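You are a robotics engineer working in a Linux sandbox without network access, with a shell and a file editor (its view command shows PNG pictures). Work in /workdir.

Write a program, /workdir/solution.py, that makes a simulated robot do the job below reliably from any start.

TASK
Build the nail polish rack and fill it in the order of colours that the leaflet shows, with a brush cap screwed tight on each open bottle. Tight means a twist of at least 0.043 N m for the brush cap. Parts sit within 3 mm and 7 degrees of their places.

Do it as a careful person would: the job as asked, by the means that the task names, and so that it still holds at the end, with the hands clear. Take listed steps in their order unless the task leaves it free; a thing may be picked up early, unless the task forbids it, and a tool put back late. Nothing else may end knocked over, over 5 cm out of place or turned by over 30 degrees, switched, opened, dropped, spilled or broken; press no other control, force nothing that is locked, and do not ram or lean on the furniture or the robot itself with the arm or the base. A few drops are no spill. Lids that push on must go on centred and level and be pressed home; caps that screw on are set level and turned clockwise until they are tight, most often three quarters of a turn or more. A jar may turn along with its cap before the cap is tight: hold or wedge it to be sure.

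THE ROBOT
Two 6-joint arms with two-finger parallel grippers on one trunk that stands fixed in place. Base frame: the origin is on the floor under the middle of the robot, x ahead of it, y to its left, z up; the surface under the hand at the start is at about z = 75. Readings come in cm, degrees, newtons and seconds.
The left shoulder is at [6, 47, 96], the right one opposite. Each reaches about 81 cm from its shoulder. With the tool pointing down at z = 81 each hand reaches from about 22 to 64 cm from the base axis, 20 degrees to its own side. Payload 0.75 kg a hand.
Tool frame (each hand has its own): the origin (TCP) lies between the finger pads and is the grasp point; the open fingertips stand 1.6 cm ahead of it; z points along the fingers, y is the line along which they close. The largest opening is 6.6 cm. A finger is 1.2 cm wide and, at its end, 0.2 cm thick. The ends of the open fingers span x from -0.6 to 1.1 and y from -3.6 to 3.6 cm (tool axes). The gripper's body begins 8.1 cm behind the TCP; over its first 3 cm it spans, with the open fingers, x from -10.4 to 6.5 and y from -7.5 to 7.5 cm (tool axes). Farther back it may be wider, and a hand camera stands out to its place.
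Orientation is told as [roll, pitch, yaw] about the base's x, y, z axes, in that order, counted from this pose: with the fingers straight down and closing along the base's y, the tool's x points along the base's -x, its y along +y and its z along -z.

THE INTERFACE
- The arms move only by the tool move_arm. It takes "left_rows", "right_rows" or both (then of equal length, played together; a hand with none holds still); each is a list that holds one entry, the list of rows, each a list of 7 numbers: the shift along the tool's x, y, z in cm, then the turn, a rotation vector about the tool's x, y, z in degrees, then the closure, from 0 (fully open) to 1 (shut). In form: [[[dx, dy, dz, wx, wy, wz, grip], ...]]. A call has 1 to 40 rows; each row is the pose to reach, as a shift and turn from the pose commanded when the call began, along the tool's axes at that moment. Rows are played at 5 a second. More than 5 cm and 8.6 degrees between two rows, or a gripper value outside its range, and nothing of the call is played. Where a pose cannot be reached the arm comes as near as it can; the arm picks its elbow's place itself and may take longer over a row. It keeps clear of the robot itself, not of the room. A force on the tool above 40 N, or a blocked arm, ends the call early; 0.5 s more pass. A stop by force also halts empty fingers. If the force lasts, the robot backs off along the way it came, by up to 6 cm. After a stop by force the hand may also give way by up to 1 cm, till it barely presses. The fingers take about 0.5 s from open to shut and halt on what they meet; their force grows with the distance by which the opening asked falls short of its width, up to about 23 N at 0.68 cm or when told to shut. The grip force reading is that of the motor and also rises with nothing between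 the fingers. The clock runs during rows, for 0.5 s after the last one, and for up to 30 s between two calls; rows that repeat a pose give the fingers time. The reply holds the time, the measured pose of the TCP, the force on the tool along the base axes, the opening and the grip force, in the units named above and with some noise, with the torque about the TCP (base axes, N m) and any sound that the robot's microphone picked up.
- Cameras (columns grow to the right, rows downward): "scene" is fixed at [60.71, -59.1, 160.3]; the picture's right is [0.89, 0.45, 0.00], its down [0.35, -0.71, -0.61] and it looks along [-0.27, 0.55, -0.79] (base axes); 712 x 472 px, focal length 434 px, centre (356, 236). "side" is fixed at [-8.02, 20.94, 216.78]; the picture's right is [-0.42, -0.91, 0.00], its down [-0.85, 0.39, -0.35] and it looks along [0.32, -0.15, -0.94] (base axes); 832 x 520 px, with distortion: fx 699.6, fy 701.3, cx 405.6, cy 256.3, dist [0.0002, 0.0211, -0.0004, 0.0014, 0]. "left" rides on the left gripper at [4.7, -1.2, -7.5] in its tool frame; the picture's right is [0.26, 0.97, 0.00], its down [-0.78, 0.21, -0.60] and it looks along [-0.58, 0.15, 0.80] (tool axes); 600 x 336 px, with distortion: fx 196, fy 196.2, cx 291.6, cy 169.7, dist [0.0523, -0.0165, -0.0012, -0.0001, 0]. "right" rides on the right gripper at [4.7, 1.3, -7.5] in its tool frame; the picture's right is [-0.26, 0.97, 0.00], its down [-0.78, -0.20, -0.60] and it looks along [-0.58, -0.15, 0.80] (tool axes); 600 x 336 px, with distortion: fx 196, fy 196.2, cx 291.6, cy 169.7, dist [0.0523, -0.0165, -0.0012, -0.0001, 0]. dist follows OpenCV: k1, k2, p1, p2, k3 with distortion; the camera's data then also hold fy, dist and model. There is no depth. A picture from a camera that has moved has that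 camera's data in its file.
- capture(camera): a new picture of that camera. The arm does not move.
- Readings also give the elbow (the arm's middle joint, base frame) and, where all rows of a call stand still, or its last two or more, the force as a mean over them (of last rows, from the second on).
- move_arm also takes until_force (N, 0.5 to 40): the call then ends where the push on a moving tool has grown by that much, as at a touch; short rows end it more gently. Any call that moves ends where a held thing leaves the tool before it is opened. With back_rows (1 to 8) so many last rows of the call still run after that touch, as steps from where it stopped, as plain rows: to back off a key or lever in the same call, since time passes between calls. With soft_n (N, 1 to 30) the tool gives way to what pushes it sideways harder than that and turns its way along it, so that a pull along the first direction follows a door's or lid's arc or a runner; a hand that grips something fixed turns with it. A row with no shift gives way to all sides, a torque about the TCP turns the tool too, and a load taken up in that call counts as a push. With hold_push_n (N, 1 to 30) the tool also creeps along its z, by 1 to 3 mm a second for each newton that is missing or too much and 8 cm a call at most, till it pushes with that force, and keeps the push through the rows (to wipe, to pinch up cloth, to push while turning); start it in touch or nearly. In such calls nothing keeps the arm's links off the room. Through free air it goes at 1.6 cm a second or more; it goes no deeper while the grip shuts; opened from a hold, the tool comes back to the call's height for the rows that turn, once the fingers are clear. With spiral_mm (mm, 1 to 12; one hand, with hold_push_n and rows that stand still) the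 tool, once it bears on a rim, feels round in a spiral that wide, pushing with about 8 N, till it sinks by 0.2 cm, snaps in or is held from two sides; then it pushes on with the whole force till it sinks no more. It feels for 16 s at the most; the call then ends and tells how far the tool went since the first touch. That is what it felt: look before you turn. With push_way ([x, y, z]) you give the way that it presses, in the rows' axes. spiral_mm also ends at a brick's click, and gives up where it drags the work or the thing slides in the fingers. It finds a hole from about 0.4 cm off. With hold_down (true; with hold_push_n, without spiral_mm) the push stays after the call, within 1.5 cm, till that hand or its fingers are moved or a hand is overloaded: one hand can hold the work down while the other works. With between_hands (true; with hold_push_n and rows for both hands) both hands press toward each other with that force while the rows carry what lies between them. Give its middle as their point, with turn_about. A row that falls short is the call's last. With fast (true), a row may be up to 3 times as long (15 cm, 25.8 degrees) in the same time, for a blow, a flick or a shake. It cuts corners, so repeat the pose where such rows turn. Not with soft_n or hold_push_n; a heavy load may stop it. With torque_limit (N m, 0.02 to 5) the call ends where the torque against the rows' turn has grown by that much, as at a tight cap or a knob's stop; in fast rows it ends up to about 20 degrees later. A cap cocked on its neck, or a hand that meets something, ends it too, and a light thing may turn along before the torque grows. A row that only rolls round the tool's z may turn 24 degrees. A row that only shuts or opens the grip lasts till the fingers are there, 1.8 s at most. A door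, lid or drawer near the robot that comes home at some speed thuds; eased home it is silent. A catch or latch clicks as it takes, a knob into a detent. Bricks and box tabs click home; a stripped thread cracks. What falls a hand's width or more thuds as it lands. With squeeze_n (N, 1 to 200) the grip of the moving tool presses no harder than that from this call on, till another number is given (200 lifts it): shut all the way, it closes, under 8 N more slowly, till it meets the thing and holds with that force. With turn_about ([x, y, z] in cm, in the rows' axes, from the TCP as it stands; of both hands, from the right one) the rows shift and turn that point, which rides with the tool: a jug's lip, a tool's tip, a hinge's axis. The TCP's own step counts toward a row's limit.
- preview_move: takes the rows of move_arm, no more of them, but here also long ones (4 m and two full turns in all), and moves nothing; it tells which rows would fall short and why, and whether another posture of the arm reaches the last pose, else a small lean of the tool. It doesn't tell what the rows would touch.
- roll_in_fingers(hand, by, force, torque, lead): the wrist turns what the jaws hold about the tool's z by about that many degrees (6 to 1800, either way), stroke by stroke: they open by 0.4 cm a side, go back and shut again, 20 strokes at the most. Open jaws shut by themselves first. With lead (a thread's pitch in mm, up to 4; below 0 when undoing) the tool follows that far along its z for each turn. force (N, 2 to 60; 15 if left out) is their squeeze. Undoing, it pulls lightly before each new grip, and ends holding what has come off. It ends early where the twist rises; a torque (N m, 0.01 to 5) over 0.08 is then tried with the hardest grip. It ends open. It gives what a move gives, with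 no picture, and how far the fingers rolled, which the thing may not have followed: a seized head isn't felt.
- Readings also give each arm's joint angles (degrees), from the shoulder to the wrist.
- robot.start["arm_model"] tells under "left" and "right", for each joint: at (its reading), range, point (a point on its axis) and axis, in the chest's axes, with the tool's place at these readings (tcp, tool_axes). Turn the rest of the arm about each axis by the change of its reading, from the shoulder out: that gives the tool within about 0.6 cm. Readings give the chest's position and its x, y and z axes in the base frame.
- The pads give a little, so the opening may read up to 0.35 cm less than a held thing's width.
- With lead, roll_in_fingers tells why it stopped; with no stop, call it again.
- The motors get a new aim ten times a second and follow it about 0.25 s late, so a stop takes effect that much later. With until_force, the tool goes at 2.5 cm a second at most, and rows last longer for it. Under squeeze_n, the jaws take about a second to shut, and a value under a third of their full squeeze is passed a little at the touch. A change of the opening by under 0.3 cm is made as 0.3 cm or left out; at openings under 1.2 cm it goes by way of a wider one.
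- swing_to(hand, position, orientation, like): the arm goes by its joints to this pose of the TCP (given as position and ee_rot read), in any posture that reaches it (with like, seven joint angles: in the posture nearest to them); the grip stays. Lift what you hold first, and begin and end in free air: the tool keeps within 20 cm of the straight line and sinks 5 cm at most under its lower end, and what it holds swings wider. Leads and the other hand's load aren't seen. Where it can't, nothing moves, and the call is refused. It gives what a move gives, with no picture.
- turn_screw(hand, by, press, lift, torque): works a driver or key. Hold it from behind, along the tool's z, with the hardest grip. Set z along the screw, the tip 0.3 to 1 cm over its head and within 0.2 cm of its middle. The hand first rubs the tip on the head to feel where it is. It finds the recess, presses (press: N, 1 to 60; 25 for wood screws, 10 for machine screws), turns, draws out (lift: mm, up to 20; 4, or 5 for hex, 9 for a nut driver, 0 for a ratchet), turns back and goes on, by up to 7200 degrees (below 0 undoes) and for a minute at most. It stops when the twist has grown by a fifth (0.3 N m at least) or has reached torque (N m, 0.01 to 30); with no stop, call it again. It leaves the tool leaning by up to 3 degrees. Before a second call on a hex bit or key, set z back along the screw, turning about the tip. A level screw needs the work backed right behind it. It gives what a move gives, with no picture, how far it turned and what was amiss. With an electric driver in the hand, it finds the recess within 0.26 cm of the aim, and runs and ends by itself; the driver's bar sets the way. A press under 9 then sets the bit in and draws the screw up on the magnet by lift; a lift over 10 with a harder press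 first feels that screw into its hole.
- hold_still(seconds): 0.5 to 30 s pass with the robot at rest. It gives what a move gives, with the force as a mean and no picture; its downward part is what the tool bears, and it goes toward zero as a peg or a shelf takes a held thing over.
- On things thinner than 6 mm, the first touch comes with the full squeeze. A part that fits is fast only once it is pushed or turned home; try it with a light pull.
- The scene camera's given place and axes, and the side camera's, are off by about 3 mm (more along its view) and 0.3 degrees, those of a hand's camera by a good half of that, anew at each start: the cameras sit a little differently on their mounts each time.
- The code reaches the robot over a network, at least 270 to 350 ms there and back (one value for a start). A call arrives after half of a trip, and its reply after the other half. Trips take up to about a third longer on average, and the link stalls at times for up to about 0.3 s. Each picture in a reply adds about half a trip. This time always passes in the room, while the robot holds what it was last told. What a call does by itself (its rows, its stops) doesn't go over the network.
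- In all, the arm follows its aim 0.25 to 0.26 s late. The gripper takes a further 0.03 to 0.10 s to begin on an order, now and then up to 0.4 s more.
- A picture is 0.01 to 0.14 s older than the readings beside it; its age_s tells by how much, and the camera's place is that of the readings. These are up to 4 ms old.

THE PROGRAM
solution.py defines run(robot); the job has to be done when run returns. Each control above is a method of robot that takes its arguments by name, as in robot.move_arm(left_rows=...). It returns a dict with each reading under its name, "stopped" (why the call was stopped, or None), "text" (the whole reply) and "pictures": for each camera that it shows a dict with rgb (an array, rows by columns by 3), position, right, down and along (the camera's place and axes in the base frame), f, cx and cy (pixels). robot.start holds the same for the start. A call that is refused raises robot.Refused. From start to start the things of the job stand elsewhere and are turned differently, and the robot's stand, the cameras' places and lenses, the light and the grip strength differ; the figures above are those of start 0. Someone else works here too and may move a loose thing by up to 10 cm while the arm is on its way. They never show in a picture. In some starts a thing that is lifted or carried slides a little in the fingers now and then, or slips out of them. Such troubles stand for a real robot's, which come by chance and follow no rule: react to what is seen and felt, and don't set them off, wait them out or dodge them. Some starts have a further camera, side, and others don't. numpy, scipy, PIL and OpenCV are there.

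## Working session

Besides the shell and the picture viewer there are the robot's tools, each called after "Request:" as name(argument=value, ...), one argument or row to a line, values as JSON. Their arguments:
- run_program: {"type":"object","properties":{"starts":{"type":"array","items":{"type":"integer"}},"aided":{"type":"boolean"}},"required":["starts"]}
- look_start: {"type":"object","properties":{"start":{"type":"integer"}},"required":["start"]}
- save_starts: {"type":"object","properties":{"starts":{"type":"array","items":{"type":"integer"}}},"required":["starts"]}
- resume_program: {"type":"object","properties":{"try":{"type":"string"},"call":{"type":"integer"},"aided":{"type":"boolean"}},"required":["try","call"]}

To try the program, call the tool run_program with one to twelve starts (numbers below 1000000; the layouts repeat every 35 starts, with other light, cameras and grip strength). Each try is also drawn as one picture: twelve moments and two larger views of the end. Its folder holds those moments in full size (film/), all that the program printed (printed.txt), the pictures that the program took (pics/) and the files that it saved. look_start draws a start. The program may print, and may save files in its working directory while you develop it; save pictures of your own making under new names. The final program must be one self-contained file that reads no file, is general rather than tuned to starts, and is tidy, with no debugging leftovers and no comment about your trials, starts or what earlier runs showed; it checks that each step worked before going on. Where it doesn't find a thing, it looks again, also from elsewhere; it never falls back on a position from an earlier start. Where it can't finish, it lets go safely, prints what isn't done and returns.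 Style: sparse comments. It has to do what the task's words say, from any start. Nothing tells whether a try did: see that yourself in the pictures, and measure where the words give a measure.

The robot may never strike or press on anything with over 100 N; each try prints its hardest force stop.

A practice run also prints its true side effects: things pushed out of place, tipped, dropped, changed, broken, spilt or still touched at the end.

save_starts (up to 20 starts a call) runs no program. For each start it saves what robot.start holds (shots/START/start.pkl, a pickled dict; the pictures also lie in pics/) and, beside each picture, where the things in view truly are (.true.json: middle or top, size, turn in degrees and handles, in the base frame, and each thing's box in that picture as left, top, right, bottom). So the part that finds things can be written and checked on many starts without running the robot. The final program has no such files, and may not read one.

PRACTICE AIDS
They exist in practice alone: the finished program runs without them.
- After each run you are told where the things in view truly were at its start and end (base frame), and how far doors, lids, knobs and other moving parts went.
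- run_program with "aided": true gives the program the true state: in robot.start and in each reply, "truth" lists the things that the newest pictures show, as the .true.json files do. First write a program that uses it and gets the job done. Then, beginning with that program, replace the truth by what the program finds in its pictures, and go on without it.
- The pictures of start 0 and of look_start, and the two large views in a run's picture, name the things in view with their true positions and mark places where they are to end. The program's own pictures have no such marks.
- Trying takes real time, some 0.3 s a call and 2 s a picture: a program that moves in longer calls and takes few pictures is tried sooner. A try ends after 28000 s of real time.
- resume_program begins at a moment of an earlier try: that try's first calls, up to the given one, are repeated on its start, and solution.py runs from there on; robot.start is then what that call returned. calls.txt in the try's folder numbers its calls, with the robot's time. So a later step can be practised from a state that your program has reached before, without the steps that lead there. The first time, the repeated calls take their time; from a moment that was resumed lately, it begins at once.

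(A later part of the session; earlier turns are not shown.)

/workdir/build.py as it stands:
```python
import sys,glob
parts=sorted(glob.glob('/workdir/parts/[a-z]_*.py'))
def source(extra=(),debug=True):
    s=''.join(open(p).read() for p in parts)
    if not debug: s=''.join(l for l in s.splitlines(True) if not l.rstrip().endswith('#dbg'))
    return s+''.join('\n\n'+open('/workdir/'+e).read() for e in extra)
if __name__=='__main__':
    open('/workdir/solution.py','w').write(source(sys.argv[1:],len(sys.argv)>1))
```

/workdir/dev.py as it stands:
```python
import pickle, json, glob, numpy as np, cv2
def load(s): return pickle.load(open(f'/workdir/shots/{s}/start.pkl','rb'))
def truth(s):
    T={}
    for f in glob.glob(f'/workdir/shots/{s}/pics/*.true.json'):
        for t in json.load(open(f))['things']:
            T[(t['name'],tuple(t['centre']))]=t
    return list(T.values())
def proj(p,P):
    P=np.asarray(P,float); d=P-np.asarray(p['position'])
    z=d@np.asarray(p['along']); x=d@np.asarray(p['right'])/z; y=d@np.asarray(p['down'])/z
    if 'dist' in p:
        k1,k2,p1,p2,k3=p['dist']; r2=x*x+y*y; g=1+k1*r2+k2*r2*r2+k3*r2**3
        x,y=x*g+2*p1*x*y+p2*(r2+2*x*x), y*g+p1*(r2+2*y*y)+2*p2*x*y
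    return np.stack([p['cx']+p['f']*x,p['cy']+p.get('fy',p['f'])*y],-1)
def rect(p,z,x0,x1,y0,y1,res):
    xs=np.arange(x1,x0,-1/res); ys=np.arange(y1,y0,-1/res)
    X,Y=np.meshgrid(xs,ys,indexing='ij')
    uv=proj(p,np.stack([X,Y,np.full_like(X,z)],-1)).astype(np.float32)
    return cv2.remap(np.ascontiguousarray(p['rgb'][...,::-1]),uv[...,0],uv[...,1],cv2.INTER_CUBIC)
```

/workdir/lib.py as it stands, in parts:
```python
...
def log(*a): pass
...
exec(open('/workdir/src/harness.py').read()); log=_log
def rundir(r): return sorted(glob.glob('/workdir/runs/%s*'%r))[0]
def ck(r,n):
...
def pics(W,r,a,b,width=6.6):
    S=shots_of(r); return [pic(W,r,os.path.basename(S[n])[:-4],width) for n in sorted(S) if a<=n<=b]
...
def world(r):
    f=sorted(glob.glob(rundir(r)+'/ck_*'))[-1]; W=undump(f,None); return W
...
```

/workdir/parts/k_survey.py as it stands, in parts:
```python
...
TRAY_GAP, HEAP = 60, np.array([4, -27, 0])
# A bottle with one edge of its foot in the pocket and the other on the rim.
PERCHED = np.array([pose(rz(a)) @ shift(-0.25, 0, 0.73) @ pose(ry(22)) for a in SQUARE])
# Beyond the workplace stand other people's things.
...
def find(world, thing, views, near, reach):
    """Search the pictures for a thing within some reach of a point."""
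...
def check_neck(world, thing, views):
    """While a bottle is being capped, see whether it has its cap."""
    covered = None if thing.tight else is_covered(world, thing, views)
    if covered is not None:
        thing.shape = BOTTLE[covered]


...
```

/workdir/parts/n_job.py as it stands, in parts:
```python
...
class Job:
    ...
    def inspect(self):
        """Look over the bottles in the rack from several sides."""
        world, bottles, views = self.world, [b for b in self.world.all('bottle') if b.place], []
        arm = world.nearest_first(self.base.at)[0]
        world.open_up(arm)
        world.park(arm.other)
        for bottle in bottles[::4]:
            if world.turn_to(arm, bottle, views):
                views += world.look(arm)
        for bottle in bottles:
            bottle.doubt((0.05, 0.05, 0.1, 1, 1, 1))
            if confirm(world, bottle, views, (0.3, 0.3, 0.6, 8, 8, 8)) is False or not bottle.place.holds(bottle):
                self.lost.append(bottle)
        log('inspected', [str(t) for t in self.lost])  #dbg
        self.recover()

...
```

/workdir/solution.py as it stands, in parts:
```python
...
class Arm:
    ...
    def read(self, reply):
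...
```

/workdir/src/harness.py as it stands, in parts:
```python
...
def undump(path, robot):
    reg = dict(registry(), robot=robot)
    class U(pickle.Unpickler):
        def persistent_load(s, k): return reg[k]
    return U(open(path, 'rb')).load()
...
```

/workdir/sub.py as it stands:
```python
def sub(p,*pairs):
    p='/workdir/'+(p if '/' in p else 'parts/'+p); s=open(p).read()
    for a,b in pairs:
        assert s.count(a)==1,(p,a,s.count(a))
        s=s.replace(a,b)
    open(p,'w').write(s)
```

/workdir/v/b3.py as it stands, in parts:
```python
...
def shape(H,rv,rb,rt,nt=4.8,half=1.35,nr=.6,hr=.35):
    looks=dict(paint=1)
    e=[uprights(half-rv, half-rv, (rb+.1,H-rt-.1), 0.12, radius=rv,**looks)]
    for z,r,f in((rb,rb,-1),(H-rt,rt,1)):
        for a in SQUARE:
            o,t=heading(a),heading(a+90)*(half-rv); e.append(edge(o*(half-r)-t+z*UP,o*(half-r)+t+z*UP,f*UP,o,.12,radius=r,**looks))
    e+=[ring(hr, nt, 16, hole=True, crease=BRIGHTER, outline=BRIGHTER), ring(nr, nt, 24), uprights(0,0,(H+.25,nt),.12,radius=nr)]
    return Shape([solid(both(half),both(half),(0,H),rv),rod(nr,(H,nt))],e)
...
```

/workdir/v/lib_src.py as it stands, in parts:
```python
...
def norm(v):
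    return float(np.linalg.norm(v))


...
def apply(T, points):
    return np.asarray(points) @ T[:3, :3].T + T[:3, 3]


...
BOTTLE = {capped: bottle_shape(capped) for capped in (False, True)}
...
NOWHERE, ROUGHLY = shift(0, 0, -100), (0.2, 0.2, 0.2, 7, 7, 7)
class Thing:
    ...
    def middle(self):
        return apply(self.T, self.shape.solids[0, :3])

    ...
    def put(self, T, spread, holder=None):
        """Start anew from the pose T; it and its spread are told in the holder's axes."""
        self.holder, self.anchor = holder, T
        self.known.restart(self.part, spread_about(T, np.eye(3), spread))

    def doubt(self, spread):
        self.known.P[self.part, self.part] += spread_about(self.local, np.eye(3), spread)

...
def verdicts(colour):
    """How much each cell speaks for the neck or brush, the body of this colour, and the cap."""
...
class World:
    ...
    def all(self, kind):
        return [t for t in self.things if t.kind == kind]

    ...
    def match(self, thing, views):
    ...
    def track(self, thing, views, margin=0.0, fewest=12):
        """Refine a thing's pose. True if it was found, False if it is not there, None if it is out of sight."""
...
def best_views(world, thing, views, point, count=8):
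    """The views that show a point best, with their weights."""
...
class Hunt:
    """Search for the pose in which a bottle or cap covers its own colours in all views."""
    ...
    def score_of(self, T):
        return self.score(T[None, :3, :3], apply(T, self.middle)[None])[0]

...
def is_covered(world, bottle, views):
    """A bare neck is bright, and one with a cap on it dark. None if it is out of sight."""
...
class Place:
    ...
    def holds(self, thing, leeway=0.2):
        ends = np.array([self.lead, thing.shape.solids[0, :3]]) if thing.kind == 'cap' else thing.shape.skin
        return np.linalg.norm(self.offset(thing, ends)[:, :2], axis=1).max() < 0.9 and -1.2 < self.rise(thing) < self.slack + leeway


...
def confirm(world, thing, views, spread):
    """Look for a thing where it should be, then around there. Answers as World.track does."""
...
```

View /workdir/v/a.png

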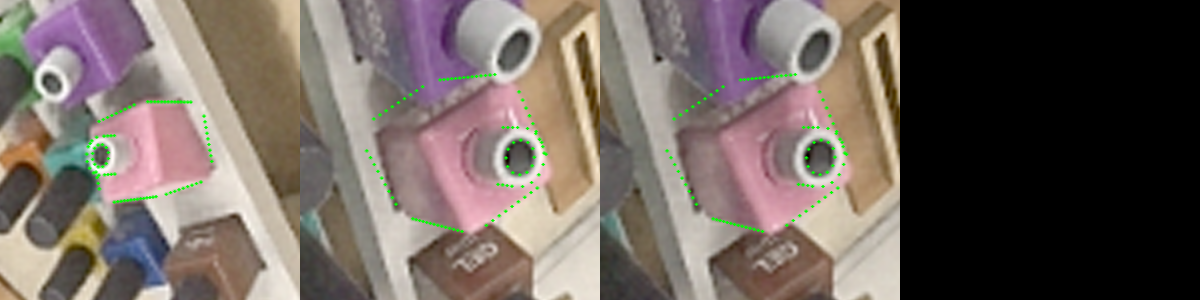

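```bash
cd /workdir; sed -i 's/shift(-0.25, 0, 0.73) @ pose(ry(22))/shift(-0.35, 0, 0.7) @ pose(ry(26))/' parts/k_survey.py; cat v/r1.py; cat > v/r2.py <<'E'
from lib import *
# re-find all bottles and caps from the survey views
for r in sys.argv[1:]:
  for d in sorted(glob.glob('/workdir/runs/%s*'%r)):
    J=undump(sorted(glob.glob(d+'/ck_*'))[0],None); W=J.world
    if not J.order: continue
    W.known.__dict__.setdefault('spare',[])
    views=W.views[1]; heap=W.middle+HEAP
    old={t:(t.middle.copy(),t.shape) for t in W.all('bottle')+W.all('cap')}
    for t in old: t.put(NOWHERE,ROUGHLY); t.identified=t.kind=='cap'; t.mirages=[]
    out=[]
    for t in old:
        ok=find(W,t,views,heap,32)
        e=norm(t.middle-old[t][0]) if t.kind=='bottle' else min(norm(t.middle-old[c][0]) for c in W.all('cap'))
        if not ok or e>.7 or t.shape is not old[t][1] and (t.shape.solids.shape!=old[t][1].solids.shape or np.abs(t.shape.solids-old[t][1].solids).max()>.01): out.append((str(t),ok,np.round(t.middle,1),np.round(old[t][0],1)))
    print(os.path.basename(d),out,flush=True)
E
(timeout 560 ./py v/r2.py 052 > /tmp/r2a.txt 2>&1 &) ; timeout 560 ./py v/r2.py 051 049_start47 049_start81; sleep 5; cat /tmp/r2a.txt
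```

```text
# refind caps in survey views: ./py v/r1.py RUNPREFIX [starts]
from lib import *
import lib
L_=[]; lib.log=lambda *a:L_.append(a)
ims=[]
for pre in sys.argv[1].split(','):
  for d in sorted(glob.glob('/workdir/runs/%s_*'%pre),key=lambda d:int(d.split('start')[1])):
    n=int(d.split('start')[1])
    if len(sys.argv)>2 and str(n) not in sys.argv[2:]: continue
    J=undump(sorted(glob.glob(d+'/ck_*'))[0],None); W=J.world
    if not getattr(W,'views',None): print(n,'no views'); continue
    V=W.views[1]; old=[c.middle for c in W.all('cap')]
    for c in W.all('cap'): c.vanish(); c.mirages=[]
    out=[]; t0=time.time()
    for c in W.all('cap'):
        L_.clear(); ok=find(W,c,V,W.middle+HEAP,32)
        pins=[l for l in L_ if 'pinned' in l[0]]; b=max(pins,key=lambda l:l[3]+l[4]) if pins else (0,0,0,0,0)
        same=ok and min(norm(c.middle-o) for o in old)<.6
        out.append(('%.2f/%.2f'%(b[3],b[4]))+('' if same else ' NEW %s'%c.middle if ok else ' NONE'))
        if ok and (not same or b[3]+b[4]<1.15):
            for v,w in best_views(W,c,V,c.middle,2):
                im=crop(v,c.middle,90,3,[(outline(v,c.shape,c.T),(0,255,0))]); cv2.putText(im,'%d %.2f'%(n,b[3]+b[4]),(3,14),0,.5,(0,0,255),1); ims.append(im)
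    lost=[o for o in old if min(norm(c.middle-o) for c in W.all('cap'))>.6]
    ends=[l for l in L_ if 'REV' in l[0]]
    print(n,'edge %.1f'%W.edge,out,'GONE' if lost else '',*lost,'%.0fs'%(time.time()-t0),flush=True)
if ims: sheet(ims,8)
051_start48 []
051_start50 []
051_start54 []
051_start63 []
051_start64 [('teal bottle', np.True_, array([ 22. , -32.2,  76.4]), array([ 22. , -32.2,  76.3]))]
049_start47 []
049_start81 [('cap', False, array([  0. ,   0. , -98.3]), array([61.6,  2.8, 76. ]))]
052_start116 [('brown bottle', np.True_, array([ 67.6, -32.5,  76.1]), array([ 47.4, -25.1,  77.3]))]
052_start60 []
052_start65 []
052_start66 []
052_start67 [('cap', np.True_, array([ 42. , -33.8,  76.5]), array([ 27. , -31.7,  76.6]))]
052_start69 []
052_start82 []
```

```bash
cd /workdir; cat > v/r3.py <<'E'
from lib import *
import lib
L_=[]; lib.log=lambda *a:L_.append(a)
ims=[]
for r in sys.argv[1:]:
  for d in sorted(glob.glob('/workdir/runs/%s*'%r)):
    J=undump(sorted(glob.glob(d+'/ck_*'))[0],None); W=J.world
    if not J.order: continue
    views=W.views[1]; out=[]
    for t in W.all('bottle'):
        T=t.T; capped=len(t.shape.solids)>1 and t.shape.solids[1,2]+t.shape.solids[1,5]>5.5; keep=t.shape
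        t.put(NOWHERE,ROUGHLY); V=best_views(W,t,views,apply(T,(0,0,1.8))); res=[]
        for c in (False,True):
            t.shape=BOTTLE[c]; h=Hunt(W,t.shape,verdicts(t.colour),V); t.put(T,ROUGHLY); m=W.match(t,[v for v,_ in V[:6]])
            res.append(h.score_of(T)+(m.support if m else 0)); t.put(NOWHERE,ROUGHLY)
        t.shape=keep; t.put(T,ROUGHLY); L_.clear(); is_covered(W,t,[v for v,_ in V]); sh=L_[-1][2]
        margin=(res[1]-res[0])*(1 if capped else -1); m=np.median(sh) if len(sh) else np.nan
        if margin<.2 or (m>.42 if capped else m<.62) or not len(sh): out.append('%s %s%s margin %.2f neck %s'%(t.colour,'capped' if capped else 'open',' lying'*(T[2,2]<.5),margin,sh))
    print(os.path.basename(d),*out,sep='\n   ',flush=True)
E
(timeout 560 ./py v/r3.py 052 051 > /tmp/r2a.txt 2>&1 &) ; timeout 560 ./py v/r3.py 049; sleep 8; cat /tmp/r2a.txt
```

```text
052_start116
Traceback (most recent call last):
  File "/workdir/v/r3.py", line 18, in <module>
    if margin<.2 or (m>.42 if capped else m<.62) or not len(sh): out.append('%s %s%s margin %.2f neck %s'%(t.colour,'capped' if capped else 'open',' lying'*(T[2,2]<.5),margin,sh))
                                                                                                                                                   ~~~~~~~~^^~~~~~~~~~~
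TypeError: can't multiply sequence by non-int of type 'numpy.bool'Traceback (most recent call last):
  File "/workdir/v/r3.py", line 18, in <module>
    if margin<.2 or (m>.42 if capped else m<.62) or not len(sh): out.append('%s %s%s margin %.2f neck %s'%(t.colour,'capped' if capped else 'open',' lying'*(T[2,2]<.5),margin,sh))
                                                                                                                                                   ~~~~~~~~^^~~~~~~~~~~
TypeError: can't multiply sequence by non-int of type 'numpy.bool'
```

```bash
cd /workdir; sed -i "s/' lying'\*(T\[2,2\]<.5)/' lying'*int(T[2,2]<.5)/" v/r3.py; (timeout 560 ./py v/r3.py 052 051 > /tmp/r2a.txt 2>&1 &) ; timeout 560 ./py v/r3.py 049; sleep 8; cat /tmp/r2a.txt
```

```text
049_start47
   yellow capped margin 0.12 neck [0.3  0.27 0.2  0.19]
049_start49
   red capped lying margin 0.27 neck [0.24 0.28 0.44 0.43 0.3  0.51 0.48 0.42]
049_start51
049_start52
049_start53
049_start55
   orange capped lying margin 0.15 neck [0.28 0.24 0.23]
049_start56
049_start57
049_start59
   orange capped lying margin 0.19 neck [0.15 0.25 0.28 0.33 0.31]
049_start61
049_start79
049_start81
052_start116
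052_start60
   red capped lying margin 0.20 neck [0.33 0.29 0.26 0.22 0.22]
052_start65
052_start66
   purple open lying margin 0.08 neck [0.48 0.45]
052_start67
052_start69
052_start82
052_start93
   blue capped lying margin 0.19 neck [0.27 0.19]
051_start48
   green capped lying margin 0.17 neck [0.16 0.15]
051_start50
051_start54
051_start63
051_start64
   red capped lying margin 0.06 neck [1.16 0.22 0.22 0.18]
   teal open lying margin 0.09 neck [0.53 0.41]
```

```bash
cd /workdir; cat > /tmp/e1.py <<'E'
from sub import sub
sub('k_survey.py',("""    \"\"\"While a bottle is being capped, see whether it has its cap.\"\"\"
    covered = None if thing.tight else is_covered(world, thing, views)
    if covered is not None:
        thing.shape = BOTTLE[covered]
""","""    \"\"\"See whether a bottle has a cap on. Unless it is just being capped, its outline has to bear out a change.\"\"\"
    covered = is_covered(world, thing, views) if thing.kind == 'bottle' else None
    if covered is None or thing.shape is BOTTLE[covered]:
        return
    supports = []
    for thing.shape in (thing.shape, BOTTLE[covered]):
        match = world.match(thing, views)
        supports.append(match.support if match else 0)
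    log('     RESHAPE', str(thing), covered, np.array(supports))  #dbg
    if thing.tight and supports[1] < max(supports[0], 0.6):
        thing.shape = BOTTLE[not covered]
"""))
sub('n_job.py',("""            if confirm(world, bottle, views, (0.3, 0.3, 0.6, 8, 8, 8)) is False or not bottle.place.holds(bottle):
                self.lost.append(bottle)
""","""            seated = confirm(world, bottle, views, (0.3, 0.3, 0.6, 8, 8, 8)) is not False and bottle.place.holds(bottle)
            if not seated or is_covered(world, bottle, views) == (bottle.shape is BOTTLE[False]):
                self.lost.append(bottle)
"""))
E
PYTHONPATH=. python3 /tmp/e1.py
cat > v/t12.py <<'E'
from lib import *
import lib
L_=[]; lib.log=lambda *a:L_.append(a)
for r in sys.argv[1:]:
  for d in sorted(glob.glob('/workdir/runs/%s*'%r)):
    run=os.path.basename(d); f=sorted(glob.glob(d+'/ck_*'))[-1]; n=int(f[-8:-4]); W=undump(f,None).world
    if not all(b.place for b in W.all('bottle')) or not W.all('bottle'): continue
    V=[v for v in pics(W,run,n,n+14)][:3]
    for v in V:
        for t in W.all('base')+W.all('tier'): W.track(t,[v])
    out=[]
    for b in W.all('bottle'):
        b.doubt((0.05, 0.05, 0.1, 1, 1, 1)); ok=confirm(W,b,V,(0.3, 0.3, 0.6, 8, 8, 8)); L_.clear(); c=is_covered(W,b,V); sh=L_[-1][2]
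        keep=b.shape; s=[]
        for b.shape in (BOTTLE[True],BOTTLE[False]):
            m=W.match(b,V); s.append(m.support if m else 0)
        b.shape=keep
        out.append('%s%.2f/%d(%.2f %.2f)'%('' if ok else '!',sh.mean() if len(sh) else -1,len(sh),*s))
    print(run[4:],len(V),*out,flush=True)
E
timeout 560 ./py v/t12.py 052 051
```

```text
start116 0 !-1.00/0(0.00 0.00) !-1.00/0(0.00 0.00) !-1.00/0(0.00 0.00) !-1.00/0(0.00 0.00) !-1.00/0(0.00 0.00) !-1.00/0(0.00 0.00) !-1.00/0(0.00 0.00) !-1.00/0(0.00 0.00) !-1.00/0(0.00 0.00)
start60 3 0.25/2(0.62 0.42) 0.17/2(0.71 0.37) 0.19/2(0.63 0.44) 0.26/1(0.63 0.46) 0.17/1(0.74 0.51) -1.00/0(0.71 0.46) 0.24/2(0.78 0.45) 0.19/1(0.77 0.51) 0.19/1(0.76 0.51)
start65 3 0.18/2(0.80 0.42) 0.15/1(0.85 0.32) 0.16/2(0.89 0.41) 0.17/3(0.69 0.40) 0.14/2(0.64 0.32) 0.15/2(0.73 0.41) 0.19/2(0.68 0.40) 0.19/1(0.82 0.45) 0.20/1(0.74 0.17)
start66 3 0.18/3(0.70 0.43) 0.17/2(0.70 0.41) -1.00/0(0.87 0.38) 0.17/3(0.77 0.45) 0.14/3(0.82 0.46) 0.16/2(0.71 0.34) 0.16/3(0.86 0.52) 0.14/2(0.86 0.51) 0.17/1(0.86 0.55)
start67 3 0.19/3(0.63 0.51) 0.14/1(0.81 0.40) 0.13/1(0.74 0.47) 0.17/3(0.84 0.49) 0.15/2(0.81 0.48) 0.14/2(0.73 0.37) 0.19/3(0.80 0.54) 0.16/3(0.83 0.41) 0.17/3(0.77 0.49)
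start69 3 0.26/3(0.67 0.47) 0.21/2(0.70 0.43) 0.21/2(0.67 0.31) 0.25/3(0.72 0.43) 0.17/2(0.81 0.53) 0.17/3(0.78 0.49) 0.22/2(0.81 0.54) 0.18/2(0.97 0.54) 0.17/2(0.76 0.40)
start82 3 0.15/2(0.75 0.42) 0.17/2(0.62 0.38) -1.00/0(0.65 0.60) 0.16/2(0.63 0.33) 0.16/1(0.73 0.39) 0.14/2(0.55 0.44) 0.16/2(0.79 0.48) 0.15/2(0.75 0.40) 0.16/2(0.73 0.44)
start93 3 0.22/2(0.74 0.48) 0.23/2(0.76 0.40) 0.18/1(0.79 0.48) 0.24/2(0.66 0.43) 0.19/3(0.71 0.44) 0.21/1(0.76 0.38) 0.24/3(0.78 0.48) 0.29/2(0.77 0.39) 0.21/1(0.61 0.36)
start48 3 0.18/3(0.77 0.46) 0.15/1(0.81 0.42) 0.16/3(0.78 0.35) 0.20/3(0.53 0.43) 0.18/3(0.63 0.43) 0.16/2(0.77 0.48) 0.22/3(0.66 0.48) 0.21/3(0.66 0.47) 0.18/2(0.62 0.49)
start50 3 0.17/1(0.64 0.45) 0.16/2(0.82 0.39) 0.16/2(0.79 0.47) 0.20/2(0.64 0.40) 0.15/2(0.61 0.36) 0.15/3(0.67 0.36) 0.22/3(0.72 0.44) 0.21/2(0.80 0.43) 0.21/2(0.73 0.36)
start54 3 0.18/3(0.93 0.44) 0.16/2(0.86 0.52) 0.16/1(0.89 0.51) 0.19/3(0.78 0.48) 0.16/2(0.79 0.42) 0.16/1(0.89 0.54) 0.21/3(0.69 0.47) 0.19/3(0.70 0.58) -1.00/0(0.56 0.56)
start63 3 0.23/2(0.61 0.45) 0.32/2(0.71 0.39) 0.20/1(0.53 0.49) 0.20/1(0.80 0.47) 0.17/2(0.72 0.51) 0.21/3(0.58 0.42) 0.21/2(0.73 0.49) 0.20/3(0.79 0.48) 0.23/3(0.67 0.39)
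start64 3 0.18/3(0.70 0.38) 0.14/2(0.75 0.33) 0.20/2(0.65 0.41) 0.16/3(0.76 0.45) 0.14/3(0.70 0.35) 0.14/2(0.74 0.39) 0.19/3(0.72 0.45) 0.17/2(0.82 0.39) 0.17/2(0.79 0.42)
```

```bash
cd /workdir; cat > /tmp/e1.py <<'E'
from sub import sub
sub('k_survey.py',("""    for thing.shape in (thing.shape, BOTTLE[covered]):
        match""","""    for capped in (not covered, covered):
        thing.shape = BOTTLE[capped]
        match"""))
E
PYTHONPATH=. python3 /tmp/e1.py; python3 build.py src/harness.py src/dev.py; python3 -c "import ast;ast.parse(open('solution.py').read())"
```

```text
(no output)
```

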